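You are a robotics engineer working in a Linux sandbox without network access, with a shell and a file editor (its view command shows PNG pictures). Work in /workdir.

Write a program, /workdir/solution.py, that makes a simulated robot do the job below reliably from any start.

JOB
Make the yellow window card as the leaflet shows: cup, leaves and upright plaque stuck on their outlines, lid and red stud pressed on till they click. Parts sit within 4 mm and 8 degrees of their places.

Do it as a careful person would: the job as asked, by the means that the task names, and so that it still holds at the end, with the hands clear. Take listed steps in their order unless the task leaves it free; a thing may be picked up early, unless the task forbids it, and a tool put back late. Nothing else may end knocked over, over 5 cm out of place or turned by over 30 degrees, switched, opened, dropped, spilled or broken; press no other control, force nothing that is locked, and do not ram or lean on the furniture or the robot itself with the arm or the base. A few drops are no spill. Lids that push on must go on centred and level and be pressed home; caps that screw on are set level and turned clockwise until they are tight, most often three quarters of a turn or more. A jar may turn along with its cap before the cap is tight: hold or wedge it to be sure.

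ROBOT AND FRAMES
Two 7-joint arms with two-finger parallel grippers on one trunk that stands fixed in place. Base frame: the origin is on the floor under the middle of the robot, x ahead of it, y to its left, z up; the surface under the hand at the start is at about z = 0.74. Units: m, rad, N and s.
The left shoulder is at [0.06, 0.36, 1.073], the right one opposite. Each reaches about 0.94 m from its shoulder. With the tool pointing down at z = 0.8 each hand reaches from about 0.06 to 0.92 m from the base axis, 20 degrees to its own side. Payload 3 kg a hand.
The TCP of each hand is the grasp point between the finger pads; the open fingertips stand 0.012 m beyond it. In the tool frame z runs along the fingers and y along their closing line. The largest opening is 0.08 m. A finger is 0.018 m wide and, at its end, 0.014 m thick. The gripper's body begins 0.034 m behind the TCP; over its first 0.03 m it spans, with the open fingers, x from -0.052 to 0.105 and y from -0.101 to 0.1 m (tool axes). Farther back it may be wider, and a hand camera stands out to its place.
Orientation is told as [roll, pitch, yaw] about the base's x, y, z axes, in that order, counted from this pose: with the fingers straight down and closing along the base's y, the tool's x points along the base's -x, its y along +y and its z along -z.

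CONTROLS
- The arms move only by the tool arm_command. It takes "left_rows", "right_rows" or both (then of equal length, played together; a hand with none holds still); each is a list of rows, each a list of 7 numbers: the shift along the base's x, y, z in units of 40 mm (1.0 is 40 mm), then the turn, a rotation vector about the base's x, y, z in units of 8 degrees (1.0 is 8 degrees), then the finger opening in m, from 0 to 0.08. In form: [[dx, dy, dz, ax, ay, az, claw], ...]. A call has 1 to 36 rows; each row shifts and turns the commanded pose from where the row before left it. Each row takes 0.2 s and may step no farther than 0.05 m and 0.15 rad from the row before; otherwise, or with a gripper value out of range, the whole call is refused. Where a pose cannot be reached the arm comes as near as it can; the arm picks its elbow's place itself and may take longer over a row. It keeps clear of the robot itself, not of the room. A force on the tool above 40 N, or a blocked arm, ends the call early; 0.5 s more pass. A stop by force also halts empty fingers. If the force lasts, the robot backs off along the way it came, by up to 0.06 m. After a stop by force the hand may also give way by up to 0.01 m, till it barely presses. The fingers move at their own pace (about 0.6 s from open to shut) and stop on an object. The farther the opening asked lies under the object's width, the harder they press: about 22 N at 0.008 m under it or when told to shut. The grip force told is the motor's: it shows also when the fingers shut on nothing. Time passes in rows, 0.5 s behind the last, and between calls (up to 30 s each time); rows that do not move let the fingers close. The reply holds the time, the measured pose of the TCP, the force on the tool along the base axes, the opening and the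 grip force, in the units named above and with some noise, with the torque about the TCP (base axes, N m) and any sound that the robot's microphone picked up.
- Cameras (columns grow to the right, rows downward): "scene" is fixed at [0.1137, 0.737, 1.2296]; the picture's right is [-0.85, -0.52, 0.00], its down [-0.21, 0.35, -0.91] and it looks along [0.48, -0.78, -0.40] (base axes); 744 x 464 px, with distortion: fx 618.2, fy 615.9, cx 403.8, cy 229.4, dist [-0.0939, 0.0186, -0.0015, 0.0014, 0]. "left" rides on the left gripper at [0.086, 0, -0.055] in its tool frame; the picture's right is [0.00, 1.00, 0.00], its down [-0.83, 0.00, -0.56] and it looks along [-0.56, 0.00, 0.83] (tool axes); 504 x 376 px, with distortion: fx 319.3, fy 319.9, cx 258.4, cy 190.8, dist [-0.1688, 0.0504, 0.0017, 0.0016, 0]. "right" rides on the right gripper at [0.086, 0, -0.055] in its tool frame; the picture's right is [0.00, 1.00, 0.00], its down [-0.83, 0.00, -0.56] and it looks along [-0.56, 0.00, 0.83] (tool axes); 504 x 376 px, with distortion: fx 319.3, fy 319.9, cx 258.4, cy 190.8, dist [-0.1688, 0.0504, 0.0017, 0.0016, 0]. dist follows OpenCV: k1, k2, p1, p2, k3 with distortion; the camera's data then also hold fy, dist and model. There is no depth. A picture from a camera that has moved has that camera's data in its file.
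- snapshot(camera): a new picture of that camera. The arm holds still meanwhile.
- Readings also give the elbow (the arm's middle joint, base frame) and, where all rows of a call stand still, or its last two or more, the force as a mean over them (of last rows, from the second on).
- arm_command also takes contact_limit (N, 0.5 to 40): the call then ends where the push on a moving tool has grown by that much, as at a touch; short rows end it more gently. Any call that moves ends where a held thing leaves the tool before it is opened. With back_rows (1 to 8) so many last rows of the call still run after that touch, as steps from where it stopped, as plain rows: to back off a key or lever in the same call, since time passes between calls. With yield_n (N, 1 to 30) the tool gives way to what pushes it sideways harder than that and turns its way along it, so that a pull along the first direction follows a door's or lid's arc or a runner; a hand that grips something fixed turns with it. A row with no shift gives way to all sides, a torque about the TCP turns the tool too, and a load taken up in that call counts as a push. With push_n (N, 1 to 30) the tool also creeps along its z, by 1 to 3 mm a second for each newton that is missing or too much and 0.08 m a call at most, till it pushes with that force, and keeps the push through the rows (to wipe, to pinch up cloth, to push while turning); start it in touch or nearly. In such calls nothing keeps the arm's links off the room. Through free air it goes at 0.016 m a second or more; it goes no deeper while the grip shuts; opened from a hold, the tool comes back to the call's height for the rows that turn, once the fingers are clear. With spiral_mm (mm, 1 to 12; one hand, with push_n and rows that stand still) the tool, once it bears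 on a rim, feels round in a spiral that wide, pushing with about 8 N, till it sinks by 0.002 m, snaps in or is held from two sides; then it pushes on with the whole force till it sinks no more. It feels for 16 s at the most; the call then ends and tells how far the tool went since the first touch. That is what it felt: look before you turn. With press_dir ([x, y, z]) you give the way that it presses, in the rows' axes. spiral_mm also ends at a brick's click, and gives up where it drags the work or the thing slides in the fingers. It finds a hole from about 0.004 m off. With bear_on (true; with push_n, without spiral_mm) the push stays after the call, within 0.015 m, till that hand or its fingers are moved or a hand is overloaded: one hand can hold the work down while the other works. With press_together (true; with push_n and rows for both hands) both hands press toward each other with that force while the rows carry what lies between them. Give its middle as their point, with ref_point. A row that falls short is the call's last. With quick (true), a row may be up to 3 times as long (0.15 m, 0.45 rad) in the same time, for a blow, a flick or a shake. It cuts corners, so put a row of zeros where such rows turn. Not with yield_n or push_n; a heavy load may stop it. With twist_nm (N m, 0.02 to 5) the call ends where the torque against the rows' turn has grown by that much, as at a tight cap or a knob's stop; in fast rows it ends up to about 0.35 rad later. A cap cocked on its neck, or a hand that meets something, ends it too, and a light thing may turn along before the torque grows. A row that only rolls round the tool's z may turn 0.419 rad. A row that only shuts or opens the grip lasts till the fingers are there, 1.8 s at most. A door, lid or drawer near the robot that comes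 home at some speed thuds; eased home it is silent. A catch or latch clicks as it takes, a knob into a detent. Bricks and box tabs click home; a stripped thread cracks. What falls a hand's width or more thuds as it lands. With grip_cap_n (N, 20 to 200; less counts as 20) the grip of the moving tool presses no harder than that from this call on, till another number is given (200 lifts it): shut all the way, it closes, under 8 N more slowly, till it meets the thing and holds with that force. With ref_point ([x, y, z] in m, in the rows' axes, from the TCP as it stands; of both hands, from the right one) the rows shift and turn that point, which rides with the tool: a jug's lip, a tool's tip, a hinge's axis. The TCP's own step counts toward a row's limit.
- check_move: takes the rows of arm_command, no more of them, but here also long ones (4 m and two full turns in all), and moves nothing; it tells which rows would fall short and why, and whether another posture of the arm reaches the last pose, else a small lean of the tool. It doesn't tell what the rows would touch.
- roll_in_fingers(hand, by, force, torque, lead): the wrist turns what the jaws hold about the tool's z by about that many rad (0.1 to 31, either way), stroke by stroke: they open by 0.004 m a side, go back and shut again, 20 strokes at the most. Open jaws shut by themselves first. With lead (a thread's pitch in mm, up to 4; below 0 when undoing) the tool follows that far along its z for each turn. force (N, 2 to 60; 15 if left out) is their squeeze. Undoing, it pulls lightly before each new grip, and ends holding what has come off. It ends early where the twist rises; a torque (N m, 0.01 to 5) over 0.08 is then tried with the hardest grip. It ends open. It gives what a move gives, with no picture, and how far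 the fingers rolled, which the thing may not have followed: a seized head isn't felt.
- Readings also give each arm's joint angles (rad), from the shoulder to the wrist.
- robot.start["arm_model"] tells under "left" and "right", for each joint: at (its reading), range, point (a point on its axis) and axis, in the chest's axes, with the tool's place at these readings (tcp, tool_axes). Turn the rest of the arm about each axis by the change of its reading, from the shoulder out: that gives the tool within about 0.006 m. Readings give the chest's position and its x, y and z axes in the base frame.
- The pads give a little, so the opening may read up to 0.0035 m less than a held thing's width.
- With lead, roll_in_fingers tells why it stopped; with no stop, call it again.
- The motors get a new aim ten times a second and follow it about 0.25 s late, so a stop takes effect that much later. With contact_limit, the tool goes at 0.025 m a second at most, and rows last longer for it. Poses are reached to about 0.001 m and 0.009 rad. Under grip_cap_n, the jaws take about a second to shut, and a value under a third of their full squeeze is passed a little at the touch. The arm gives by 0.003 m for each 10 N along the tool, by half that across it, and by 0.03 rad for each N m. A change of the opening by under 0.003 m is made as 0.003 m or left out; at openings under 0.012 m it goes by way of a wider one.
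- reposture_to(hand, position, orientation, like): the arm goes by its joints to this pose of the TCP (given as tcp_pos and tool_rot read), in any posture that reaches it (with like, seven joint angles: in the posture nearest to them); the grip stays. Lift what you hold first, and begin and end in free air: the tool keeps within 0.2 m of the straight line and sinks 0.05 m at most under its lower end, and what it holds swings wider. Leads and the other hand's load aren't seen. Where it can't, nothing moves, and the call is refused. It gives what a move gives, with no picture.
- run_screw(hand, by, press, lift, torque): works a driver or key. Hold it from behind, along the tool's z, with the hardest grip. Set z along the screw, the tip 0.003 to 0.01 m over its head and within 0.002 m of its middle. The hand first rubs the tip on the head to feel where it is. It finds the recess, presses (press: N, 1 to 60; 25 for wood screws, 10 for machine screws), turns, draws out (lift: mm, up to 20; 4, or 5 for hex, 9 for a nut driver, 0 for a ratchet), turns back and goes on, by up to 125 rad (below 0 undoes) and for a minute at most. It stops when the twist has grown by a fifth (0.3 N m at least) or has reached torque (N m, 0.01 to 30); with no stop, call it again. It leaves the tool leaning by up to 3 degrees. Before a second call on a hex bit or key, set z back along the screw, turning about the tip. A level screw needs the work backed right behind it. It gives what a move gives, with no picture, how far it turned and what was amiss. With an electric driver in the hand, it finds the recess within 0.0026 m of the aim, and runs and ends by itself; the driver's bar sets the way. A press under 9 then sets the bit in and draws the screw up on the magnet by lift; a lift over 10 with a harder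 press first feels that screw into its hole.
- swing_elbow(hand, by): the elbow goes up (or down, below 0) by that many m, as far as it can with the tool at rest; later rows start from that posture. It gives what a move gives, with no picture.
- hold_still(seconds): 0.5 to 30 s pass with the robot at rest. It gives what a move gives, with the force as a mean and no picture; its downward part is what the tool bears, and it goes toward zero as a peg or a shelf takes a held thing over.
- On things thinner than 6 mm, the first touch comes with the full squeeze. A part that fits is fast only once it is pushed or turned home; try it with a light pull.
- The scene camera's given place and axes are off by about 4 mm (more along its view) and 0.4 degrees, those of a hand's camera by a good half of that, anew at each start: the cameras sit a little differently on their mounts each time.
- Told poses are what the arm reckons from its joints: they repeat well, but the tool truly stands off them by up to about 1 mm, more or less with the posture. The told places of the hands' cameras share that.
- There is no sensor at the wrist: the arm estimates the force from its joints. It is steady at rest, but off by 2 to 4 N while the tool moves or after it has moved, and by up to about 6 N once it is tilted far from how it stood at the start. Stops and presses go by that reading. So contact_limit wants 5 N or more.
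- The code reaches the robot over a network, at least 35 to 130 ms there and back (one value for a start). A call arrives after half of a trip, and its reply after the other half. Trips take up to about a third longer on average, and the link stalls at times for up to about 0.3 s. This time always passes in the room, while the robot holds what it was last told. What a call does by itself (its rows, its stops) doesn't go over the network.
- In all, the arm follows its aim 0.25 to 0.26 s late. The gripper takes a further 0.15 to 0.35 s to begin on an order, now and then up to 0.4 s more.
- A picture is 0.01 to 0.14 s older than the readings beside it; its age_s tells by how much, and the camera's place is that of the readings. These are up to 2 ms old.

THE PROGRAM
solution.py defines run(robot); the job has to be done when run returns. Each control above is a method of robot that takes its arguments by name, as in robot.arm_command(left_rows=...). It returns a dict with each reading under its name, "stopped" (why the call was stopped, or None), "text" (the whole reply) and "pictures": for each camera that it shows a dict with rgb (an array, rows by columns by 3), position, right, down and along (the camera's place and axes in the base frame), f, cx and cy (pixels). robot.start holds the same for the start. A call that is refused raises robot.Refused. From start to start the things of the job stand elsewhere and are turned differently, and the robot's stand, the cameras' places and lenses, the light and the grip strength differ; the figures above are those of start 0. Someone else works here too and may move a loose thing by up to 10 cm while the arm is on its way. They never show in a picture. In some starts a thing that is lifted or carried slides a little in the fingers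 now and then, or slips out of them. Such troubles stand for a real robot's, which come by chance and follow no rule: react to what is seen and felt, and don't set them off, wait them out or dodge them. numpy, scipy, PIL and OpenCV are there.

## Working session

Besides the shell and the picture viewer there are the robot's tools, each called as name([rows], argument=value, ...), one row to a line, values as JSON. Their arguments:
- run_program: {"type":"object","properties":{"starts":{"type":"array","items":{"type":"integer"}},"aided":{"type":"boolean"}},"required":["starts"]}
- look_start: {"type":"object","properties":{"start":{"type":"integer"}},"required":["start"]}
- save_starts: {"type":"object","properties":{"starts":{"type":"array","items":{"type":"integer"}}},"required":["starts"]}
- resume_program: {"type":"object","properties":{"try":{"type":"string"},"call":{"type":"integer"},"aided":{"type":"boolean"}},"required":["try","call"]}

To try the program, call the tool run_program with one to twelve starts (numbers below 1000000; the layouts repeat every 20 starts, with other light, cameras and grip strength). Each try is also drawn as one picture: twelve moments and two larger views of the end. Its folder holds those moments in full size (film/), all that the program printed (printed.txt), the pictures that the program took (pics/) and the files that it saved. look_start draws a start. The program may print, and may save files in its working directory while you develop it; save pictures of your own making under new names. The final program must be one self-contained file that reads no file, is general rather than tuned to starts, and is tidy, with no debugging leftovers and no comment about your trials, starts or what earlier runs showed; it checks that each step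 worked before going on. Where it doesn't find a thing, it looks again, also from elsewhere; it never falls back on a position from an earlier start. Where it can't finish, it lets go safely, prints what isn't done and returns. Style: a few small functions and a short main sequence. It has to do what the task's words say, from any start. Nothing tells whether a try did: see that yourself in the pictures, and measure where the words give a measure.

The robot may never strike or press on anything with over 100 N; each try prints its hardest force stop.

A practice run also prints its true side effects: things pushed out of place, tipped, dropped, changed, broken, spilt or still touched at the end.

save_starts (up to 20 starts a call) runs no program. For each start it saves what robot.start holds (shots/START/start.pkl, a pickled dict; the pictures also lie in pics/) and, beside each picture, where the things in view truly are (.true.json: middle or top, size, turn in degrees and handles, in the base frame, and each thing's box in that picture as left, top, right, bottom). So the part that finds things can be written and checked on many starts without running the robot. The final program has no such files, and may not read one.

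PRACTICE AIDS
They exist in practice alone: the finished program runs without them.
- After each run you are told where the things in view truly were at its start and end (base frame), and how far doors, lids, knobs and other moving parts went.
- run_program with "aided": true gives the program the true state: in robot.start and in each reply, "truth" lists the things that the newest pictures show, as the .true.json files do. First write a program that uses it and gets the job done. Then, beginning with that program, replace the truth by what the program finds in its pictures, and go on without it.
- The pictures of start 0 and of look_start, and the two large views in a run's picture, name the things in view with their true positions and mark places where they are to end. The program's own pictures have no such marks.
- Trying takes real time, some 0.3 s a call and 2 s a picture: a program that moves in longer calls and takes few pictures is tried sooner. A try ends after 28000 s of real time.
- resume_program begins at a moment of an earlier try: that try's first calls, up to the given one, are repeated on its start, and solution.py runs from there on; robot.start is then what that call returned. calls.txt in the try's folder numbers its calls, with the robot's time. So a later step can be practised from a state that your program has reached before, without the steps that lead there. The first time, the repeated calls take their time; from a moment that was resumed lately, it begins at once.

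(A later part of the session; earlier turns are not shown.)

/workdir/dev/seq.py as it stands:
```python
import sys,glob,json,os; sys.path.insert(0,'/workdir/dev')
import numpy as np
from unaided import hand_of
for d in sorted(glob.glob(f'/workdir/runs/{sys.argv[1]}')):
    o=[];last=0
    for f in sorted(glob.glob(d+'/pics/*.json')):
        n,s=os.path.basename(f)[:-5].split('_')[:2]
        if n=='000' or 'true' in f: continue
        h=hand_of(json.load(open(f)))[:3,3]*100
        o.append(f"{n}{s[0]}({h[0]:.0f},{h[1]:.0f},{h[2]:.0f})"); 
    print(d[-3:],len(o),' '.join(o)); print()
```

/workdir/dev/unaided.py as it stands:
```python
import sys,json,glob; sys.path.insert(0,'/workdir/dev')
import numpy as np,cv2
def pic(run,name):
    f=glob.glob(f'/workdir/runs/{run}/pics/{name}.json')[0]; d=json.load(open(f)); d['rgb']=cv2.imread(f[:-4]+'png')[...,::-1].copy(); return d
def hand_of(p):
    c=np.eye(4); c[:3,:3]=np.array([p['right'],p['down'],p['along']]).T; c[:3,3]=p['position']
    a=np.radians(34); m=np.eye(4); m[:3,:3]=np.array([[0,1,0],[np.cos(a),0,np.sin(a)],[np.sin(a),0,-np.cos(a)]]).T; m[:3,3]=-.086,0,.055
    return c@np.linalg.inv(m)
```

```bash
cd /workdir; python dev/seq.py '119_*' | sed 's/^\(... [0-9]*\) \([^ ]* \)\{4\}/\1 /'
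```

```text
450 70 026l(54,17,84) 029l(54,17,80) 036l(73,-8,81) 038l(72,-8,78) 048l(72,-8,85) 057l(73,-8,85) 065r(60,6,84) 068r(60,6,80) 075r(73,-7,82) 077r(73,-7,80) 088r(73,-7,85) 096l(74,16,84) 098l(74,16,80) 105l(72,-8,82) 107l(72,-8,80) 118l(71,-8,85) 120l(68,27,84) 123l(68,26,80) 130l(73,-9,82) 132l(73,-9,80) 142l(73,-9,85) 144l(82,22,84) 147l(82,22,80) 153l(72,-8,85) 156l(72,-8,79) 165l(72,-8,85) 173l(73,-8,85) 180l(73,-8,85) 187r(85,-13,84) 189r(84,-13,80) 204r(62,-18,84) 206r(72,-8,85) 211r(72,-8,81) 221r(65,-3,85) 229r(65,-3,85) 236l(62,-3,95) 251r(60,-7,83) 254r(62,-18,84) 256r(62,-18,79) 262r(60,-7,81) 264r(60,-7,78) 274r(60,-7,85) 280r(78,-19,84) 283r(78,-19,80) 289r(60,-2,81) 291r(60,-2,78) 300r(60,-2,85) 307r(60,-2,85) 309r(78,-26,85) 311r(78,-26,80) 318r(59,-5,81) 320r(59,-5,78) 328r(59,-5,85) 336r(59,-5,85) 338r(70,-22,85) 340r(70,-22,80) 346r(57,-3,81) 348r(57,-4,78) 357r(57,-4,85) 359r(56,-4,84) 361r(56,-4,80) 366r(56,-4,80) 368r(57,-3,81) 370r(56,-3,78) 379r(56,-3,85) 386r(56,-3,85)

451 64 026l(69,11,84) 029l(69,11,80) 036l(59,-11,81) 038l(59,-11,78) 048l(59,-11,85) 057l(59,-11,85) 060l(80,28,84) 062l(81,28,80) 070l(60,-11,82) 072l(60,-11,80) 083l(60,-11,85) 091r(54,5,84) 093r(54,5,80) 100r(59,-10,82) 102r(59,-10,79) 113r(58,-10,85) 120l(58,23,84) 123l(58,23,80) 130l(58,-11,82) 132l(58,-11,80) 142l(58,-11,85) 144l(60,32,84) 147l(60,32,79) 154l(59,-11,85) 156l(59,-11,79) 165l(59,-11,85) 173l(59,-11,85) 181l(59,-11,85) 188r(58,6,84) 190r(58,6,79) 204r(68,-20,84) 206r(59,-11,85) 212r(59,-11,81) 222r(65,-3,85) 230r(65,-3,85) 236l(62,-3,95) 252r(60,-6,83) 255r(68,-20,84) 257r(68,-20,80) 263r(60,-7,81) 265r(60,-7,78) 275r(60,-7,85) 281r(78,-30,84) 284r(78,-30,80) 290r(60,-2,81) 292r(60,-2,78) 301r(60,-2,85) 308r(60,-2,85) 310r(78,-23,84) 312r(78,-23,80) 319r(59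,-5,81) 321r(59,-5,78) 329r(59,-4,85) 337r(59,-4,85) 339r(70,-27,84) 341r(70,-27,80) 347r(57,-3,81) 349r(57,-3,78) 358r(57,-3,85) 365r(56,-3,85)

452 64 022r(62,8,84) 024r(62,8,80) 032r(70,-13,81) 034r(70,-13,78) 044r(70,-14,85) 053r(70,-14,85) 055r(69,9,84) 058r(69,9,80) 065r(70,-13,82) 067r(70,-13,79) 079r(70,-12,85) 081r(77,-9,84) 083r(77,-9,80) 091r(70,-14,82) 093r(70,-14,80) 104r(69,-15,85) 111l(53,17,84) 114l(53,18,80) 121l(71,-14,82) 123l(71,-14,80) 134l(71,-14,85) 136l(77,8,84) 139l(77,8,80) 146l(70,-13,85) 148l(70,-13,79) 157l(70,-14,85) 165l(71,-14,85) 173l(71,-14,85) 180r(57,-9,84) 182r(57,-8,79) 197r(53,-19,84) 199r(70,-13,85) 205r(70,-14,81) 215r(65,-3,85) 222r(65,-3,85) 229l(62,-3,95) 245r(60,-7,83) 247r(53,-19,84) 249r(53,-19,80) 256r(61,-7,81) 258r(60,-7,79) 268r(60,-7,85) 274r(73,-36,85) 277r(73,-35,80) 283r(60,-2,81) 285r(60,-2,78) 294r(60,-2,85) 301r(60,-2,85) 303r(73,-29,85) 305r(73,-29,80) 312r(59,-5,81) 314r(59,-5,78) 322r(59,-5,85) 330r(59,-5,85) 332r(65,-32,84) 334r(65,-32,80) 341r(57,-4,81) 343r(56,-4,78) 351r(56,-4,85) 358r(56,-4,85)

453 64 026l(65,38,84) 028l(65,38,80) 036l(64,10,81) 038l(64,10,78) 048l(64,10,85) 056l(64,10,85) 059l(75,23,84) 061l(75,23,80) 068l(64,9,82) 071l(64,9,80) 082l(64,9,85) 084l(51,27,84) 087l(51,27,80) 094l(64,9,82) 096l(65,10,80) 107l(65,9,85) 109l(53,15,84) 111l(53,15,80) 118l(64,10,82) 121l(64,10,80) 131l(64,11,85) 133l(55,34,84) 136l(55,34,79) 143l(64,10,85) 145l(64,10,79) 154l(64,10,85) 162l(64,10,85) 170l(64,10,85) 177r(63,-10,84) 179r(63,-10,79) 194r(59,-18,84) 201l(64,10,85) 206l(64,10,81) 217l(65,-3,85) 225l(65,-3,85) 228l(62,-3,95) 244r(60,-7,83) 246r(59,-18,84) 248r(59,-18,80) 255r(60,-7,81) 257r(60,-7,78) 266r(60,-7,85) 273r(73,-19,84) 275r(73,-19,80) 281r(59,-2,80) 283r(59,-2,78) 292r(59,-2,85) 299r(59,-2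,85) 302r(73,-26,85) 304r(73,-26,80) 310r(59,-5,80) 312r(59,-5,78) 321r(59,-5,85) 328r(59,-5,85) 330r(65,-22,85) 332r(65,-22,80) 339r(56,-3,81) 341r(56,-3,78) 349r(56,-4,85) 357r(56,-4,85)

454 72 026l(68,39,84) 028l(68,38,80) 036l(67,-1,81) 039l(67,-1,78) 049l(67,-1,85) 057l(67,-1,85) 060l(66,26,84) 063l(66,26,80) 070l(67,-1,82) 072l(67,-1,80) 084l(66,-1,85) 086l(51,27,84) 089l(52,27,80) 096l(67,-2,82) 098l(67,-2,80) 109l(67,-3,85) 112l(53,36,84) 114l(53,36,80) 125l(53,36,84) 128l(53,36,80) 135l(68,-1,82) 137l(68,-1,80) 147l(68,-1,85) 149l(72,28,84) 152l(72,28,79) 158l(67,-1,85) 161l(67,-1,79) 170l(67,-1,85) 178l(67,-1,85) 185l(67,-1,85) 192r(67,-1,85) 198r(67,-2,81) 208r(65,-3,85) 216r(65,-3,85) 223l(62,-3,95) 239r(60,-7,83) 241r(71,-19,84) 243r(71,-19,79) 253r(60,-7,81) 255r(60,-7,85) 257r(70,-21,104) 259r(55,-21,104) 262r(60,-14,84) 264r(60,-14,79) 278r(54,-18,84) 280r(54,-18,84) 282r(54,-18,80) 288r(60,-7,81) 290r(60,-7,78) 300r(60,-7,85) 306r(68,-19,84) 309r(68,-19,80) 315r(60,-2,81) 317r(60,-2,78) 325r(60,-2,85) 333r(60,-2,85) 335r(68,-26,85) 337r(68,-26,80) 344r(59,-5,81) 346r(59,-5,78) 354r(59,-5,85) 361r(59,-5,85) 364r(60,-22,85) 366r(60,-22,80) 372r(57,-4,81) 374r(57,-3,78) 382r(56,-3,85) 390r(56,-3,85)

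455 91 027l(76,25,84) 029l(76,25,80) 037l(70,10,81) 039l(69,10,78) 049l(69,10,85) 058l(69,10,85) 060l(85,22,84) 063l(85,22,80) 071l(69,10,82) 073l(69,10,80) 084l(69,10,85) 087l(73,37,84) 089l(73,37,80) 096l(70,10,82) 099l(70,10,80) 110l(71,10,85) 114l(87,3,83) 116l(87,3,79) 125l(69,11,82) 127l(69,11,80) 137l(69,12,85) 140l(59,16,84) 142l(59,16,79) 149l(69,11,85) 151l(69,11,79) 160l(69,11,85) 168l(69,11,85) 176l(69,11,85) 178l(69,11,85) 184l(69,11,81) 194l(65,-3,85) 202l(64,-3,85) 204l(62,-3,95) 220r(60,-7,83) 223r(60,-24,84) 225r(60,-24,79) 231r(60,-7,81) 233r(60,-7,78) 243r(60,-7,85) 250r(78,-25,84) 252r(78,-26,80) 258r(60,-2,80) 260r(60,-2,78) 269r(60,-2,85) 277r(60,-2,85) 279r(78,-18,85) 281r(78,-19,80) 291r(59,-5,81) 293r(59,-5,85) 299l(70,21,104) 301l(55,21,104) 308r(70,-21,104) 310r(55,-21,104) 312r(64,-4,82) 323l(73,12,101) 325l(58,12,101) 331r(73,-12,101) 334r(58,-12,101) 336r(64,-4,82) 347l(76,30,98) 349l(61,30,98) 355r(76,-30,98) 357r(61,-30,98) 363l(70,21,104) 366l(55,21,104) 372r(70,-21,104) 374r(55,-21,104) 376r(64,-4,82) 391r(59,-16,84) 397l(73,12,101) 399l(58,12,101) 406r(73,-12,101) 408r(58,-12,101) 410r(63,-15,82) 425r(60,-16,84) 427r(60,-16,84) 429r(60,-15,80) 435r(59,-5,81) 437r(59,-5,78) 446r(59,-5,85) 453r(59,-5,85) 455r(70,-22,85) 457r(70,-22,80) 463r(57,-3,81) 465r(56,-3,78) 474r(56,-3,85) 481r(56,-3,85)

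456 63 026l(77,39,84) 028l(77,39,80) 037l(55,-1,81) 039l(55,-1,78) 049l(55,-1,85) 057l(55,-1,85) 060l(71,39,84) 063l(71,39,80) 065l(76,24,84) 067l(76,24,80) 075l(56,-2,82) 077l(56,-2,80) 088l(56,-2,85) 091l(64,14,84) 093l(64,14,80) 100l(56,-1,82) 102l(56,-1,80) 113l(56,-0,85) 116l(76,35,84) 118l(76,35,80) 125l(55,-1,82) 127l(55,-1,80) 137l(54,-1,85) 140l(67,30,84) 142l(67,30,80) 149l(55,-1,85) 151l(55,-1,79) 160l(55,-1,85) 168l(55,-1,85) 176l(55,-1,85) 183r(55,-1,85) 188r(55,-1,81) 198r(65,-3,85) 206r(65,-3,85) 213l(62,-3,95) 229r(60,-7,83) 232r(50,-25,84) 234r(50,-25,80) 240r(60,-7,81) 242r(60,-7,78) 252r(60,-7,85) 259r(73,-26,85) 261r(73,-26,80) 267r(59,-2,81) 269r(59,-2,78) 278r(59,-2,85) 285r(59,-2,85) 288r(73,-19,85) 290r(73,-19,80) 296r(59,-5,81) 298r(59,-5,78) 307r(59,-5,85) 314r(59,-5,85) 316r(65,-22,85) 318r(65,-22,80) 325r(56,-3,81) 327r(56,-3,78) 335r(56,-4,85) 343r(56,-3,85)

457 68 026l(73,42,84) 028l(73,42,80) 036l(47,4,81) 039l(47,4,78) 048l(47,4,85) 057l(47,4,85) 060l(47,21,84) 062l(47,20,80) 070l(47,3,82) 072l(47,3,80) 083l(47,3,85) 086l(55,19,84) 088l(55,19,80) 095l(47,4,82) 098l(47,4,80) 108l(47,5,85) 111l(59,40,84) 113l(59,40,80) 120l(46,4,82) 122l(46,4,80) 132l(45,4,85) 135l(70,5,84) 137l(70,6,80) 144l(46,4,85) 146l(47,4,79) 155l(46,4,85) 163l(47,4,85) 171l(47,4,85) 178r(47,4,85) 184r(46,4,81) 194r(65,-3,85) 202r(65,-2,85) 209l(62,-2,95) 225r(60,-6,83) 228r(49,-22,84) 230r(49,-22,80) 236r(60,-7,81) 238r(60,-7,79) 248r(60,-7,85) 255r(68,-20,85) 257r(68,-20,80) 263r(59,-1,81) 265r(59,-1,78) 274r(59,-1,85) 281r(60,-1,85) 284r(68,-13,85) 286r(68,-13,80) 292r(59,-4,81) 294r(59,-4,78) 303r(59,-4,85) 310r(59,-4,85) 312r(60,-17,85) 315r(60,-17,80) 324r(56,-3,81) 326r(56,-3,85) 328r(59,-10,84) 330r(59,-12,79) 344r(52,-16,84) 346r(52,-16,84) 349r(52,-16,79) 355r(56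,-3,81) 357r(56,-3,78) 365r(56,-3,85) 373r(56,-3,85)

458 64 026l(51,8,84) 029l(51,8,80) 036l(65,-0,81) 039l(65,-0,78) 049l(65,-0,85) 057l(65,-0,85) 065r(52,-2,84) 068r(52,-2,80) 075r(66,-0,82) 077r(66,-0,80) 088r(66,-0,85) 096l(52,24,84) 098l(52,24,80) 105l(65,1,82) 107l(65,1,80) 118l(65,1,85) 120l(62,46,84) 123l(62,46,80) 130l(64,-0,82) 132l(64,-1,80) 142l(64,-1,85) 144l(78,24,84) 147l(78,24,79) 153l(65,-0,85) 156l(65,-0,79) 165l(65,-0,85) 173l(65,-0,85) 180l(65,-0,85) 187r(59,-9,84) 189r(59,-9,79) 204r(57,-18,84) 206r(65,-0,85) 212r(65,-0,81) 222r(65,-3,85) 229r(65,-2,85) 236l(62,-2,95) 252r(60,-6,83) 254r(57,-18,84) 256r(57,-18,79) 263r(60,-6,81) 265r(60,-7,78) 275r(60,-7,85) 281r(73,-21,84) 283r(73,-21,80) 290r(60,-1,81) 292r(60,-1,78) 300r(60,-1,85) 308r(59,-1,85) 310r(73,-13,84) 312r(73,-14,80) 319r(59,-4,81) 321r(59,-4,78) 329r(59,-4,85) 336r(59,-4,85) 339r(65,-17,85) 341r(65,-17,80) 347r(56,-3,81) 349r(56,-3,78) 357r(56,-3,85) 365r(56,-3,85)

459 61 026l(65,37,84) 028l(65,37,80) 036l(74,6,81) 038l(74,6,78) 048l(74,6,85) 056l(74,6,85) 059l(54,13,84) 061l(53,13,80) 069l(74,7,82) 071l(74,7,80) 082l(74,8,85) 085l(84,9,84) 087l(84,9,80) 094l(73,6,82) 096l(73,6,80) 107l(73,6,85) 110l(55,2,84) 112l(55,2,80) 119l(74,6,82) 121l(74,6,80) 131l(74,6,85) 134l(80,42,84) 136l(80,42,79) 143l(74,6,85) 145l(74,6,79) 154l(74,6,85) 162l(74,6,85) 170l(74,6,85) 172l(74,6,85) 178l(74,6,81) 188l(65,-2,85) 196l(65,-2,85) 198l(62,-3,95) 214r(60,-6,83) 217r(59,-19,84) 219r(59,-19,80) 225r(60,-7,81) 227r(60,-7,78) 237r(60,-7,85) 244r(78,-21,85) 246r(78,-20,80) 253r(60,-1,81) 255r(60,-1,78) 263r(60,-1,85) 271r(60,-1,85) 273r(78,-13,84) 275r(78,-14,80) 282r(59,-4,81) 284r(59,-4,78) 292r(59,-4,85) 300r(59,-4,85) 302r(70,-17,84) 304r(70,-17,80) 310r(57,-3,81) 312r(56,-3,78) 321r(56,-3,85) 328r(56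,-3,85)
```

```bash
cd /workdir && cmp solution.py dev/final119.py && echo same && python dev/seq.py '120_*' 2>&1 | head -80; cat dev/endu2.py | head -60
```

```text
same
460 64 006l(70,21,104) 008l(55,21,104) 016r(70,-21,104) 018r(55,-21,104) 026l(59,13,84) 029l(58,13,80) 036l(65,-9,81) 039l(65,-9,78) 049l(65,-9,85) 058l(65,-9,85) 060l(53,12,84) 063l(53,12,80) 070l(65,-8,82) 072l(65,-8,80) 084l(65,-7,85) 086l(47,29,84) 089l(47,29,80) 096l(64,-9,82) 098l(64,-9,80) 109l(64,-9,85) 117r(51,-8,84) 119r(51,-8,80) 126r(66,-9,82) 128r(66,-9,79) 138r(66,-9,85) 146l(67,32,84) 148l(67,32,80) 155l(65,-8,85) 157l(65,-9,79) 166l(65,-9,85) 174l(65,-9,85) 182l(65,-9,85) 189r(45,-16,84) 191r(45,-16,79) 205r(58,-20,84) 208r(65,-9,85) 213r(65,-9,81) 223r(65,-3,85) 231r(65,-3,85) 237l(62,-3,95) 253r(60,-7,83) 255r(58,-20,84) 258r(58,-20,79) 264r(60,-7,81) 266r(60,-7,78) 276r(60,-7,85) 282r(68,-31,84) 285r(68,-31,80) 291r(60,-2,80) 293r(59,-2,78) 302r(59,-2,85) 309r(60,-2,85) 311r(68,-24,84) 313r(68,-24,80) 320r(59,-5,81) 322r(59,-5,78) 330r(59,-5,85) 338r(59,-5,85) 340r(60,-27,85) 342r(60,-27,80) 348r(56,-4,81) 350r(56,-4,78) 359r(56,-4,85) 366r(56,-4,85)

461 64 006l(70,21,104) 008l(55,21,104) 016r(70,-21,104) 018r(55,-21,104) 026l(48,12,84) 029l(48,12,80) 036l(58,-0,81) 038l(58,-0,78) 048l(58,-0,85) 057l(58,-0,85) 059l(57,11,84) 062l(57,11,80) 069l(57,-0,82) 071l(57,-0,80) 082l(56,-1,85) 085l(70,9,84) 087l(70,9,80) 094l(58,-1,82) 096l(58,-1,80) 107l(58,-1,85) 115r(75,-5,84) 117r(75,-5,79) 124r(57,1,82) 126r(57,0,79) 136r(57,1,85) 144l(76,25,84) 146l(76,25,80) 153l(57,-0,85) 155l(57,-0,79) 164l(57,-0,85) 172l(58,-0,85) 180l(58,-0,85) 187r(74,-27,84) 189r(74,-27,79) 203r(62,-18,84) 206r(57,-0,85) 211r(57,-0,81) 221r(65,-3,85) 229r(65,-3,85) 236l(62,-3,95) 252r(60,-7,83) 254r(62,-18,84) 256r(62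,-18,79) 263r(60,-7,81) 265r(60,-7,78) 274r(60,-7,85) 281r(68,-31,84) 283r(68,-30,80) 289r(59,-2,81) 291r(60,-2,78) 300r(60,-2,85) 307r(60,-2,85) 310r(68,-23,84) 312r(68,-23,80) 318r(59,-5,81) 320r(59,-5,78) 329r(59,-5,85) 336r(59,-5,85) 338r(60,-27,84) 340r(60,-27,80) 347r(56,-3,81) 349r(56,-3,78) 357r(56,-3,85) 365r(56,-3,85)

462 64 006l(70,21,104) 008l(55,21,104) 016r(70,-21,104) 018r(55,-21,104) 026l(69,39,84) 028l(70,39,80) 036l(66,4,81) 039l(66,3,78) 048l(66,4,85) 057l(66,4,85) 060l(86,36,84) 062l(86,37,80) 070l(66,3,82) 072l(66,3,80) 083l(67,2,85) 086l(76,19,84) 088l(76,19,80) 095l(66,4,82) 097l(66,4,80) 108l(67,5,85) 111l(77,31,84) 113l(77,31,80) 120l(65,4,82) 122l(65,4,80) 133l(65,4,85) 135l(59,24,84) 137l(59,24,79) 144l(66,4,85) 146l(66,4,79) 155l(66,3,85) 163l(66,3,85) 171l(66,3,85) 178r(66,3,85) 184r(66,3,81) 194r(70,-2,85) 202r(70,-3,85) 209l(67,-3,95) 225r(65,-6,83) 228r(68,-21,84) 230r(67,-22,80) 236r(65,-7,81) 238r(65,-7,78) 248r(65,-7,85) 255r(83,-20,84) 257r(83,-21,80) 263r(65,-2,80) 265r(65,-2,78) 274r(65,-1,85) 281r(65,-1,85) 284r(82,-14,84) 286r(82,-14,80) 300r(72,-24,84) 302r(72,-24,84) 304r(72,-24,80) 310r(64,-4,81) 312r(65,-4,78) 321r(65,-4,85) 328r(65,-5,85) 330r(75,-17,84) 333r(75,-17,80) 339r(62,-3,81) 341r(62,-3,78) 349r(62,-3,85) 357r(62,-3,85)

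463 82 006l(70,21,104) 009l(55,21,104) 016r(70,-21,104) 019r(55,-21,104) 027l(54,30,84) 029l(54,30,80) 037l(60,9,81) 039l(59,9,78) 049l(59,9,85) 058l(59,9,85) 061l(52,38,84) 063l(52,38,80) 071l(59,9,82) 073l(59,9,80) 084l(58,9,85) 087l(77,33,83) 089l(76,33,79) 096l(60,8,82) 099l(60,8,80) 109l(60,8,85) 112l(56,42,84) 114l(56,42,80) 126l(56,42,84) 128l(56,42,80) 135l(60,9,82) 137l(60,10,80) 147l(60,10,85) 150l(70,36,84) 152l(70,37,79) 159l(59,9,85) 161l(59,9,79) 170l(59,9,85) 178l(59,9,85) 186l(59,9,85) 193r(72,-0,84) 195r(72,-0,79) 209r(52,-17,84) 216l(59,9,85) 222l(60,9,81) 232l(65,-2,85) 239l(65,-3,85) 242l(62,-2,95) 257r(60,-6,83) 260r(52,-17,84) 262r(52,-17,79) 268r(60,-7,81) 270r(60,-7,78) 280r(60,-7,85) 287r(68,-20,84) 289r(68,-21,80) 298r(59,-1,81) 300r(59,-1,85) 307l(70,21,104) 309l(55,21,104) 315r(70,-21,104) 318r(55,-21,104) 324l(64,2,82) 339l(59,9,84) 346r(68,-13,85) 348r(68,-13,80) 354r(59,-1,80) 356r(59,-1,78) 364r(59,-1,85) 372r(59,-1,85) 378l(70,21,104) 380l(55,21,104) 387r(70,-21,104) 389r(55,-21,104) 395l(64,9,82) 424r(46,-3,84) 426r(46,-3,84) 428r(46,-3,80) 435r(58,-4,80) 437r(58,-4,78) 445r(58,-4,85) 452r(58,-4,85) 455r(60,-17,85) 457r(60,-17,80) 463r(56,-3,81) 465r(56,-3,78) 473r(56,-3,85) 480r(55,-3,85)

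464 61 006l(70,21,104) 008l(55,21,104) 016r(70,-21,104) 018r(55,-21,104) 026l(80,26,84) 029l(80,26,80) 036l(63,-3,81) 038l(63,-3,78) 049l(63,-3,85) 057l(63,-3,85) 060l(50,15,84) 062l(50,15,80) 070l(63,-3,82) 072l(63,-3,80) 083l(64,-3,85) 091r(52,1,84) 093r(53,1,80) 100r(63,-3,82) 102r(63,-3,80) 113r(63,-2,85) 115r(53,-9,84) 118r(53,-9,80) 125r(62,-4,82) 127r(62,-4,80) 137r(62,-4,85) 144l(73,36,84) 147l(72,36,79) 154l(63,-3,85) 156l(63,-3,79) 165l(63,-3,85) 173l(63,-3,85) 181l(63,-4,85) 188r(63,-4,85) 193r(63,-4,81) 203r(65,-3,85) 211r(65,-3,85) 218l(62,-3,95) 234r(60,-7,83) 236r(71,-39,83) 238r(71,-39,79) 245r(60,-7,81) 247r(60,-7,79) 257r(60,-7,85) 263r(73,-31,85) 266r(73,-31,80) 272r(60,-2,81) 274r(60,-2,78) 283r(60,-2,85) 290r(60,-2,85) 292r(73,-23,84) 294r(73,-24,80) 301r(59,-5,81) 303r(59,-5,78) 311r(59,-5,85) 319r(59,-5,85) 321r(65,-27,85) 323r(65,-27,80) 330r(56,-3,81) 332r(56,-4,78) 340r(56,-4,85) 347r(56,-4,85)

465 64 006l(70,21,104) 008l(55,21,104) 016r(70,-21,104) 018r(55,-21,104) 026l(56,14,84) 028l(56,14,80) 036l(74,6,81) 038l(74,6,78) 048l(74,6,85) 057l(74,6,85) 060l(60,23,84) 062l(60,23,80) 070l(75,6,82) 072l(74,6,80) 083l(75,7,85) 085l(68,32,84) 088l(68,32,80) 095l(73,5,82) 097l(73,6,80) 108l(73,5,85) 110l(73,43,84) 113l(73,43,80) 120l(75,5,82) 122l(75,5,80) 132l(75,5,85) 135l(76,28,84) 137l(75,28,80) 144l(74,6,85) 146l(74,6,79) 155l(74,6,85) 163l(74,6,85) 171l(74,6,85) 178r(79,-29,84) 180r(79,-29,79) 195r(62,-18,84) 202l(74,6,85) 207l(74,6,81) 217l(65,-3,85) 225l(65,-3,85) 227l(62,-3,95) 243r(60,-6,83) 245r(62,-18,84) 247r(62,-17,80) 254r(61,-7,81) 256r(60,-7,78) 266r(60,-7,85) 272r(78,-20,84) 275r(78,-20,80) 281r(60,-2,81) 283r(60,-2,78) 292r(60,-2,85) 299r(60,-2,85) 301r(78,-13,85) 303r(78,-13,80) 310r(59,-5,81) 312r(59,-4,78) 320r(59,-4,85) 328r(59,-5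,85) 330r(70,-17,84) 332r(70,-17,80) 339r(57,-3,81) 341r(56,-3,78) 349r(56,-3,85) 356r(56,-3,85)

466 65 006l(70,21,104) 008l(55,21,104) 016r(70,-21,104) 019r(55,-21,104) 022r(57,11,84) 024r(57,11,80) 032r(75,-14,81) 034r(75,-13,78) 044r(75,-14,85) 052r(75,-14,85) 055r(64,13,84) 057r(64,13,80) 065r(75,-13,82) 067r(75,-13,80) 078r(75,-12,85) 080r(62,-10,84) 083r(62,-10,80) 090r(74,-14,82) 092r(74,-14,80) 103r(74,-14,85) 105r(59,-7,84) 108r(59,-7,80) 115r(76,-14,82) 117r(76,-14,80) 127r(76,-14,85) 135l(80,8,84) 137l(80,8,80) 144l(75,-14,85) 146l(75,-14,79) 155l(75,-14,85) 163l(76,-14,85) 171l(76,-14,85) 178r(75,-13,85) 184r(75,-14,81) 194r(65,-4,85) 202r(65,-4,85) 209l(62,-4,95) 225r(60,-7,83) 227r(75,-21,84) 229r(75,-21,79) 236r(60,-8,81) 238r(60,-8,78) 248r(60,-8,85) 254r(78,-28,84) 256r(78,-29,80) 263r(60,-3,81) 265r(60,-3,78) 274r(60,-3,85) 281r(60,-3,85) 283r(78,-35,85) 285r(78,-36,80) 295r(59,-6,81) 297r(59,-6,85) 299r(63,-11,84) 301r(63,-11,80) 308r(59,-5,81) 310r(59,-6,78) 318r(59,-6,85) 326r(59,-6,85) 328r(70,-32,85) 330r(70,-32,80) 336r(56,-4,81) 338r(56,-5,78) 347r(56,-5,85) 354r(56,-5,85)

467 64 006l(70,21,104) 009l(55,21,104) 016r(70,-21,104) 019r(55,-21,104) 027l(49,32,84) 029l(50,32,80) 037l(55,16,81) 039l(55,16,78) 049l(55,16,85) 057l(55,16,85) 060l(54,44,84) 062l(54,44,80) 070l(56,16,82) 072l(56,16,80) 083l(56,16,85) 086l(67,32,84) 088l(67,32,80) 095l(55,16,83) 098l(55,16,80) 108l(54,16,85) 111l(42,9,84) 113l(42,9,80) 120l(55,15,82) 122l(55,15,80) 133l(55,14,85) 135l(64,41,84) 137l(64,41,80) 144l(55,16,85) 146l(55,15,79) 156l(55,16,85) 164l(55,16,85) 172l(55,15,85) 179r(71,-25,83) 181r(71,-26,78) 195r(47,-17,84) 202l(55,15,85) 208l(55,15,81) 218l(61,-2,85) 226l(61,-2,85) 228l(58,-3,95) 244r(56,-6,83) 246r(47,-17,84) 248r(47,-17,80) 255r(56,-6,81) 257r(56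,-7,78) 267r(56,-7,85) 273r(63,-20,84) 275r(63,-20,80) 282r(55,-1,81) 284r(55,-1,78) 292r(55,-1,85) 300r(55,-1,85) 302r(63,-13,84) 304r(63,-13,80) 311r(55,-4,81) 313r(55,-4,78) 321r(55,-4,85) 329r(55,-4,85) 331r(55,-17,85) 333r(55,-17,80) 339r(52,-3,81) 341r(52,-3,78) 350r(52,-3,85) 357r(52,-3,85)

468 65 006l(70,21,104) 008l(55,21,104) 016r(70,-21,104) 018r(55,-21,104) 027l(52,11,84) 029l(52,11,80) 037l(56,-7,81) 039l(56,-7,78) 049l(56,-7,85) 058l(56,-7,85) 060l(65,9,84) 063l(65,9,80) 065l(72,7,84) 067l(72,7,80) 075l(56,-7,82) 077l(56,-7,80) 088l(57,-8,85) 091l(74,32,84) 093l(74,32,80) 100l(55,-7,82) 103l(55,-7,80) 113l(55,-6,85) 116l(56,-4,95) 117l(56,-4,95) 119l(54,29,84) 121l(54,29,80) 129l(55,-8,82) 131l(55,-8,80) 141l(55,-8,85) 144l(62,34,84) 146l(61,34,79) 153l(56,-7,85) 155l(56,-7,79) 164l(56,-7,85) 172l(56,-7,85) 180l(56,-7,85) 187r(56,-7,85) 192r(56,-7,81) 202r(65,-3,85) 210r(65,-3,85) 217l(62,-3,95) 233r(60,-7,83) 236r(57,-21,84) 238r(57,-21,79) 244r(60,-7,81) 246r(60,-7,79) 256r(60,-7,85) 263r(68,-30,84) 265r(68,-30,80) 271r(59,-2,81) 273r(59,-2,78) 282r(59,-2,85) 289r(59,-2,85) 292r(68,-23,84) 294r(68,-23,80) 300r(59,-5,81) 302r(59,-5,78) 311r(59,-5,85) 318r(59,-5,85) 320r(60,-27,85) 322r(60,-27,80) 329r(56,-3,81) 331r(56,-4,78) 339r(56,-3,85) 347r(56,-3,85)

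469 65 006l(70,21,104) 008l(55,21,104) 016r(70,-21,104) 018r(55,-21,104) 026l(69,39,84) 028l(69,39,80) 036l(63,2,81) 038l(63,2,78) 048l(63,2,85) 056l(63,2,85) 059l(63,39,84) 061l(63,39,80) 068l(63,1,82) 071l(63,1,80) 082l(63,0,85) 084l(68,17,84) 087l(68,16,80) 094l(63,2,82) 096l(63,2,80) 107l(63,3,85) 109l(56,39,84) 112l(56,39,80) 119l(62,2,82) 121l(62,2,80) 131l(62,2,85) 134l(49,17,84) 136l(56,11,84) 138l(56,11,80) 145l(63,2,85) 147l(63,2,79) 156l(63,2,85) 158l(63,2,85) 166l(63,2,85) 173r(48,7,84) 176r(48,7,79) 190r(54,-18,84) 192r(63,2,85) 198r(63,2,81) 208r(65,-3,85) 216r(65,-3,85) 223l(62,-3,95) 239r(60,-6,83) 241r(54,-18,84) 243r(54,-18,80) 250r(60,-7,81) 252r(60,-7,78) 262r(60,-7,85) 268r(68,-18,84) 270r(68,-18,80) 277r(59,-2,81) 279r(59,-2,78) 287r(59,-2,85) 295r(59,-2,85) 297r(68,-25,85) 299r(68,-25,80) 306r(59,-5,81) 308r(59,-5,78) 316r(59,-5,85) 324r(59,-5,85) 326r(60,-22,85) 328r(60,-22,80) 334r(56,-3,81) 336r(56,-4,78) 345r(56,-3,85) 352r(56,-4,85)

import numpy as np
D={420:((626,-33,-91),(655,-35),(599,-16,-126),(593,-45,124),(564,-32,-91),(605,-70),(656,-35)),
421:((625,-33,-89),(655,-33),(599,-16,-125),(593,-46,126),(563,-33,-89),(605,-71),(655,-33)),
422:((675,-30,-89),(704,-31),(649,-14,-123),(644,-45,127),(613,-32,-89),(655,-68),(704,-30)),
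423:((622,-31,-91),(653,-31),(597,-14,-125),(590,-44,125),(561,-31,-90),(602,-68),(653,-32)),
424:((629,-37,-91),(658,-37),(601,-20,-126),(595,-48,124),(567,-36,-91),(608,-73),(658,-37)),
425:((624,-31,-90),(654,-31),(597,-14,-124),(591,-43,126),(562,-31,-90),(604,-68),(654,-31)),
426:((623,-39,-90),(653,-39),(598,-24,-125),(590,-51,125),(561,-38,-90),(603,-76),(653,-39)),
427:((585,-30,-91),(615,-31),(560,-13,-126),(553,-42,124),(523,-29,-91),(565,-67),(616,-31)),
428:((626,-33,-91),(656,-34),(600,-16,54),(594,-47,124),(564,-32,-91),(605,-70),(657,-33)),
429:((625,-33,-90),(654,-34),(599,-17,-125),(594,-48,125),(564,-33,-90),(605,-70),(653,-33))}
N=(('cup',0,30,None),('leaf1',-16,-27,-35),('leaf2',13,-33,35),('plaque',0,-60,0),('stud',37,-20,None),('lid',0,30,None))
for s,(c,*P) in D.items():
    a=np.radians(c[2]);R=np.array([[np.cos(a),np.sin(a)],[-np.sin(a),np.cos(a)]]);o=[]
    for (k,u,v,y),p in zip(N,P):
        e=R@(np.array(p[:2])-c[:2])-[u,v]
        o.append(f"{k}({e[0]:+.1f},{e[1]:+.1f}"+('' if y is None else f",{(p[2]-c[2]-y+90)%180-90:+.0f}d")+')')
    print(s,*o)
```

```bash
cd /workdir && ls runs/120_start461 && grep -n -i "stop" runs/120_start461/calls.txt | head -20; cat runs/120_start461/printed.txt; head -5 runs/120_start461/calls.txt
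```

```text
calls.txt
film
film.png
pics
printed.txt
solution.py
The card is made.
1 2.7 s arm_command
2 4.6 s reposture_to
3 6.0 s arm_command
4 8.0 s arm_command
5 8.1 s snapshot
```

```bash
cd /workdir && cat dev/tiles.py; python dev/tiles.py 4 120_start462:286,300,304,321 120_start463:114,126,298,300 120_start463:346,372,395,424 120_start466:285,295,297,299; cp /tmp/a.png /tmp/a1.png; python dev/tiles.py 4 119_start454:253,262 119_start455:291,312 119_start455:376,410 119_start457:324,328 120_start468:063,065,116,117 120_start469:134,136,156,158; cp /tmp/a.png /tmp/a2.png; awk '{d=$2-p; p=$2; print $0, d}' runs/120_start461/calls.txt | sed -n '160,285p' | tr '\n' ';'
```

```text
import sys,glob,cv2,numpy as np
T=[]
for a in sys.argv[2:]:
    r,ns=a.split(':')
    for n in ns.split(','):
        f=glob.glob(f'/workdir/runs/{r}/pics/{n}_*.png')[0]; im=cv2.resize(cv2.imread(f),(378,282)); cv2.putText(im,f'{r[-3:]}:{n}',(4,20),0,.7,(0,0,0),4); cv2.putText(im,f'{r[-3:]}:{n}',(4,20),0,.7,(255,255,255),1); T.append(im)
c=int(sys.argv[1]); T+=[T[0]*0]*(-len(T)%c)
cv2.imwrite('/tmp/a.png',np.vstack([np.hstack(T[i:i+c]) for i in range(0,len(T),c)]))
160 234.2 s arm_command 1.2;161 235.8 s arm_command 1.6;162 237.2 s arm_command 1.4;163 239.4 s arm_command 2.2;164 241.6 s arm_command 2.2;165 243.4 s arm_command 1.8;166 245.6 s arm_command 2.2;167 246.6 s arm_command 1;168 248.1 s arm_command 1.5;169 249.3 s arm_command 1.2;170 250.7 s arm_command 1.4;171 252.1 s arm_command 1.4;172 252.1 s snapshot 0;173 255.9 s arm_command 3.8;174 256.0 s snapshot 0.1;175 258.1 s arm_command 2.1;176 259.9 s arm_command 1.8;177 261.8 s arm_command 1.9;178 263.1 s arm_command 1.3;179 263.2 s snapshot 0.1;180 268.4 s arm_command 5.2;181 270.4 s arm_command 2;182 272.9 s arm_command 2.5;183 273.9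 s arm_command 1;184 275.4 s arm_command 1.5;185 276.8 s arm_command 1.4;186 278.1 s arm_command 1.3;187 279.5 s arm_command 1.4;188 279.6 s snapshot 0.1;189 282.3 s arm_command 2.7;190 283.5 s arm_command 1.2;191 286.2 s arm_command 2.7;192 288.4 s arm_command 2.2;193 289.7 s arm_command 1.3;194 291.1 s arm_command 1.4;195 291.2 s snapshot 0.1;196 295.1 s arm_command 3.9;197 297.0 s reposture_to 1.9;198 298.4 s arm_command 1.4;199 300.3 s reposture_to 1.9;200 303.7 s arm_command 3.4;201 303.8 s snapshot 0.1;202 308.0 s arm_command 4.2;203 309.6 s arm_command 1.6;204 311.7 s reposture_to 2.1;205 316.7 s arm_command 5;206 319.7 s arm_command 3;207 321.9 s arm_command 2.2;208 323.5 s arm_command 1.6;209 327.0 s arm_command 3.5;210 330.6 s arm_command 3.6;211 332.4 s arm_command 1.8;212 334.6 s arm_command 2.2;213 336.8 s arm_command 2.2;214 338.8 s arm_command 2;215 338.9 s snapshot 0.1;216 344.6 s arm_command 5.7;217 344.7 s snapshot 0.1;218 346.7 s arm_command 2;219 346.8 s snapshot 0.1;220 348.1 s arm_command 1.3;221 349.8 s arm_command 1.7;222 351.2 s arm_command 1.4;223 352.6 s arm_command 1.4;224 357.2 s arm_command 4.6;225 357.3 s snapshot 0.1;226 358.8 s arm_command 1.5;227 358.9 s snapshot 0.1;228 360.0 s arm_command 1.1;229 362.6 s arm_command 2.6;230 364.9 s arm_command 2.3;231 365.9 s arm_command 1;232 367.4 s arm_command 1.5;233 368.8 s arm_command 1.4;234 370.2 s arm_command 1.4;235 371.6 s arm_command 1.4;236 371.7 s snapshot 0.1;237 373.2 s arm_command 1.5;238 377.5 s arm_command 4.3;239 379.4 s reposture_to 1.9;240 380.8 s arm_command 1.4;241 383.6 s arm_command 2.8;242 383.6 s snapshot 0;243 385.8 s arm_command 2.2;244 385.9 s snapshot 0.1;245 387.2 s arm_command 1.3;246 389.0 s arm_command 1.8;247 390.4 s arm_command 1.4;248 391.7 s arm_command 1.3;249 395.1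 s arm_command 3.4;250 395.2 s snapshot 0.1;251 396.7 s arm_command 1.5;252 396.8 s snapshot 0.1;253 398.1 s arm_command 1.3;254 400.6 s arm_command 2.5;255 401.6 s arm_command 1;256 403.1 s arm_command 1.5;257 404.5 s arm_command 1.4;258 405.9 s arm_command 1.4;259 407.3 s arm_command 1.4;260 407.4 s snapshot 0.1;261 409.5 s arm_command 2.1;262 410.7 s arm_command 1.2;263 413.3 s arm_command 2.6;264 415.5 s arm_command 2.2;265 416.9 s arm_command 1.4;266 418.4 s arm_command 1.5;267 418.5 s snapshot 0.1;268 422.1 s arm_command 3.6;269 422.2 s snapshot 0.1;270 424.3 s arm_command 2.1;271 424.4 s snapshot 0.1;272 425.5 s arm_command 1.1;273 427.2 s arm_command 1.7;274 428.6 s arm_command 1.4;275 430.0 s arm_command 1.4;276 435.6 s arm_command 5.6;277 435.7 s snapshot 0.1;278 437.2 s arm_command 1.5;279 437.3 s snapshot 0.1;280 438.6 s arm_command 1.3;281 441.2 s arm_command 2.6;282 442.2 s arm_command 1;283 443.6 s arm_command 1.4;284 445.0 s arm_command 1.4;285 446.4 s arm_command 1.4;
```

View /tmp/a1.png

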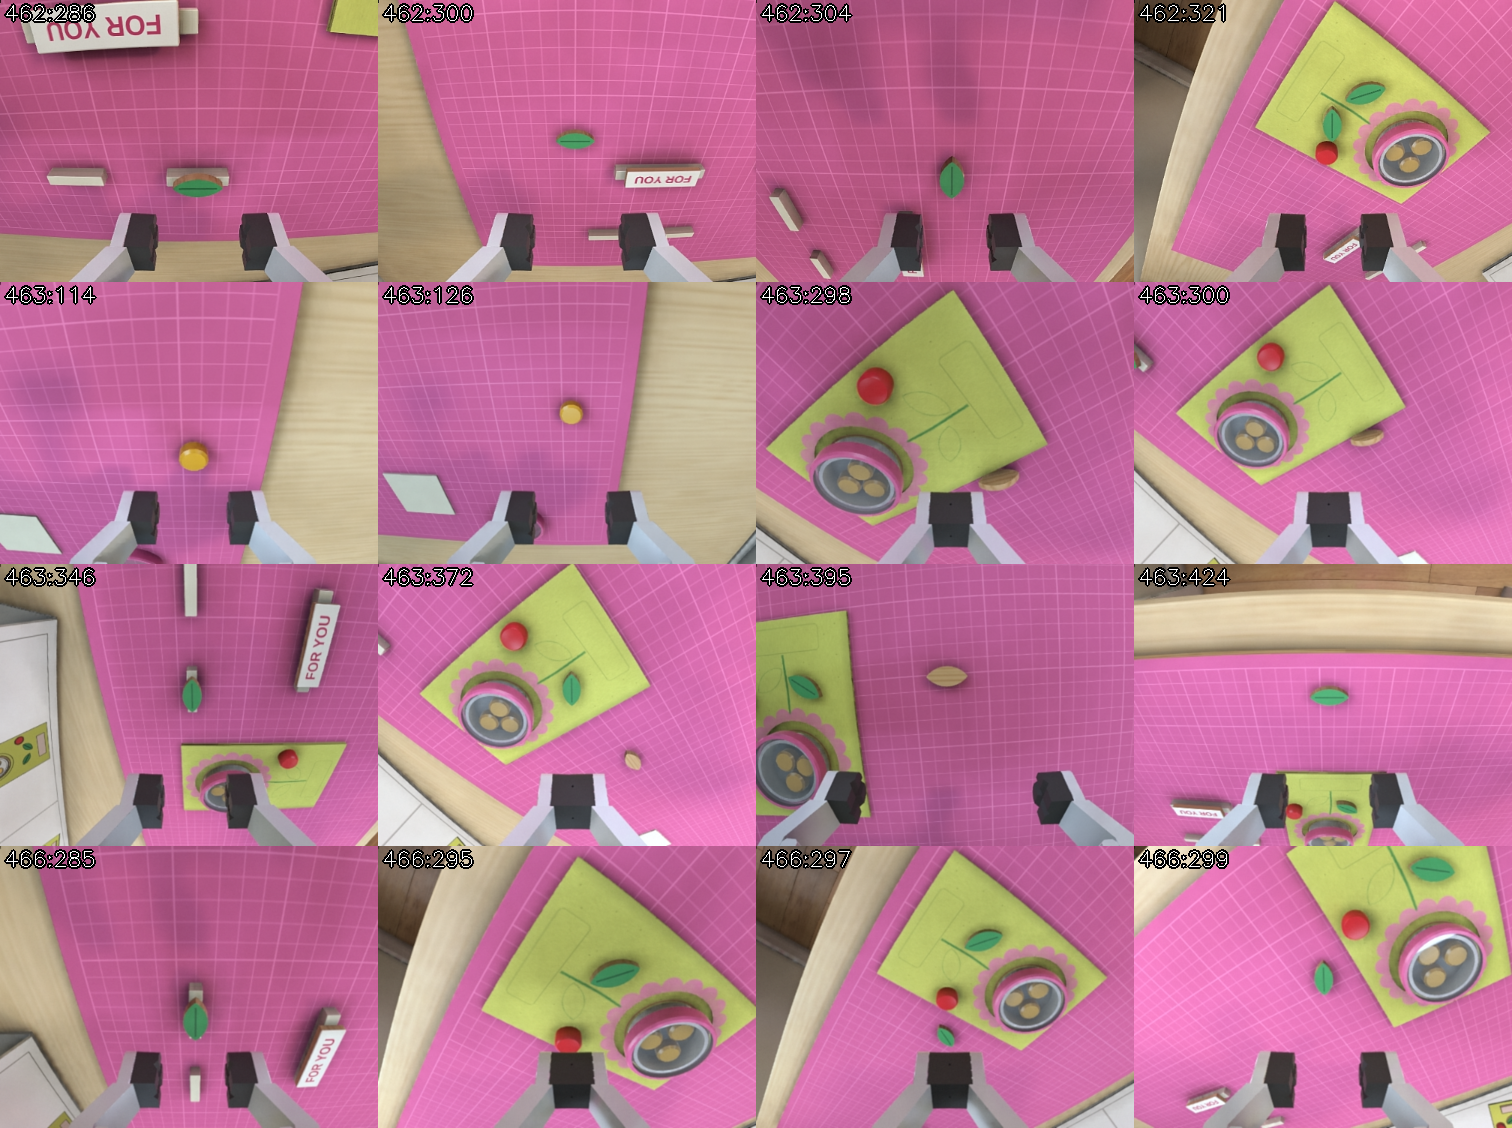

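View /tmp/a2.png

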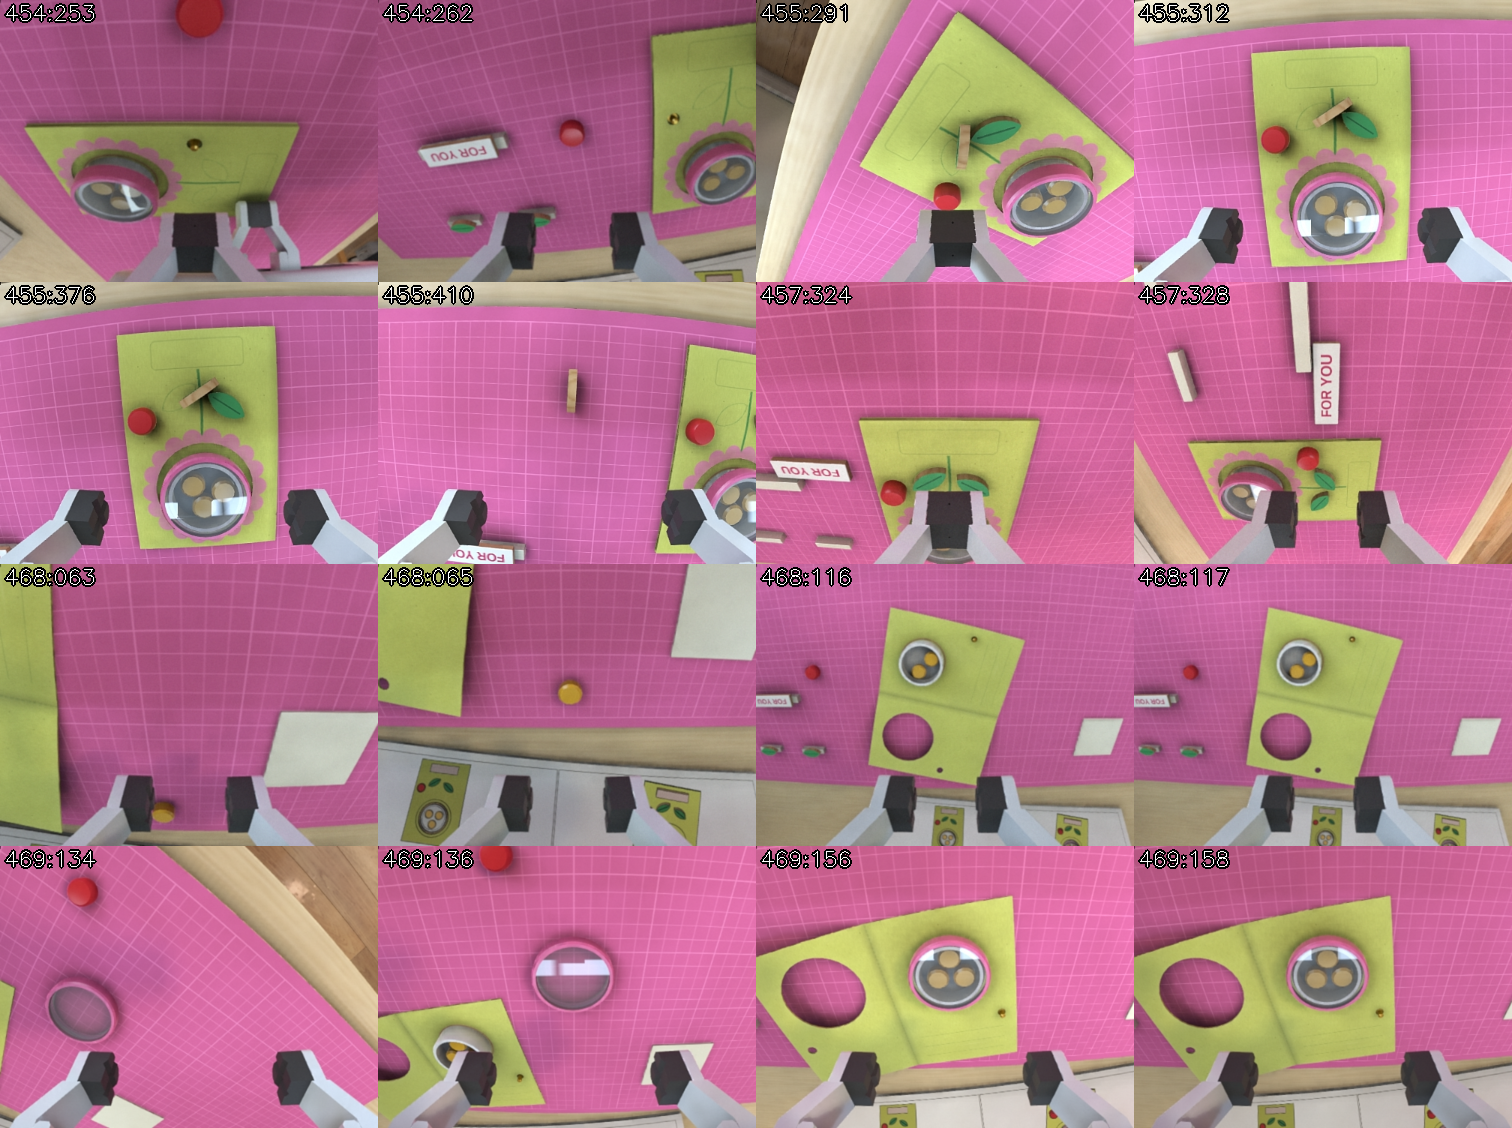

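```bash
cd /workdir && args=""; for d in runs/119_start* runs/120_start*; do n=$(ls $d/pics/*_right.png | tail -1 | xargs basename | cut -d_ -f1); args="$args $(basename $d):$n"; done; echo $args; python dev/tiles.py 5 $args; cat runs/119_start*/printed.txt runs/120_start*/printed.txt | sort | uniq -c; for d in runs/119_start* runs/120_start*; do cmp $d/solution.py solution.py; done; grep -n "open(\|imwrite\|truth\|pickle\|np.save" solution.py; ls runs/120_start463/film
```

```text
119_start450:386 119_start451:365 119_start452:358 119_start453:357 119_start454:390 119_start455:481 119_start456:343 119_start457:373 119_start458:365 119_start459:328 120_start460:366 120_start461:365 120_start462:357 120_start463:480 120_start464:347 120_start465:356 120_start466:354 120_start467:357 120_start468:347 120_start469:352
     20 The card is made.
00_0s.png
01_37s.png
02_59s.png
03_93s.png
04_133s.png
05_166s.png
06_237s.png
07_293s.png
08_412s.png
09_571s.png
10_634s.png
11_715s.png
```

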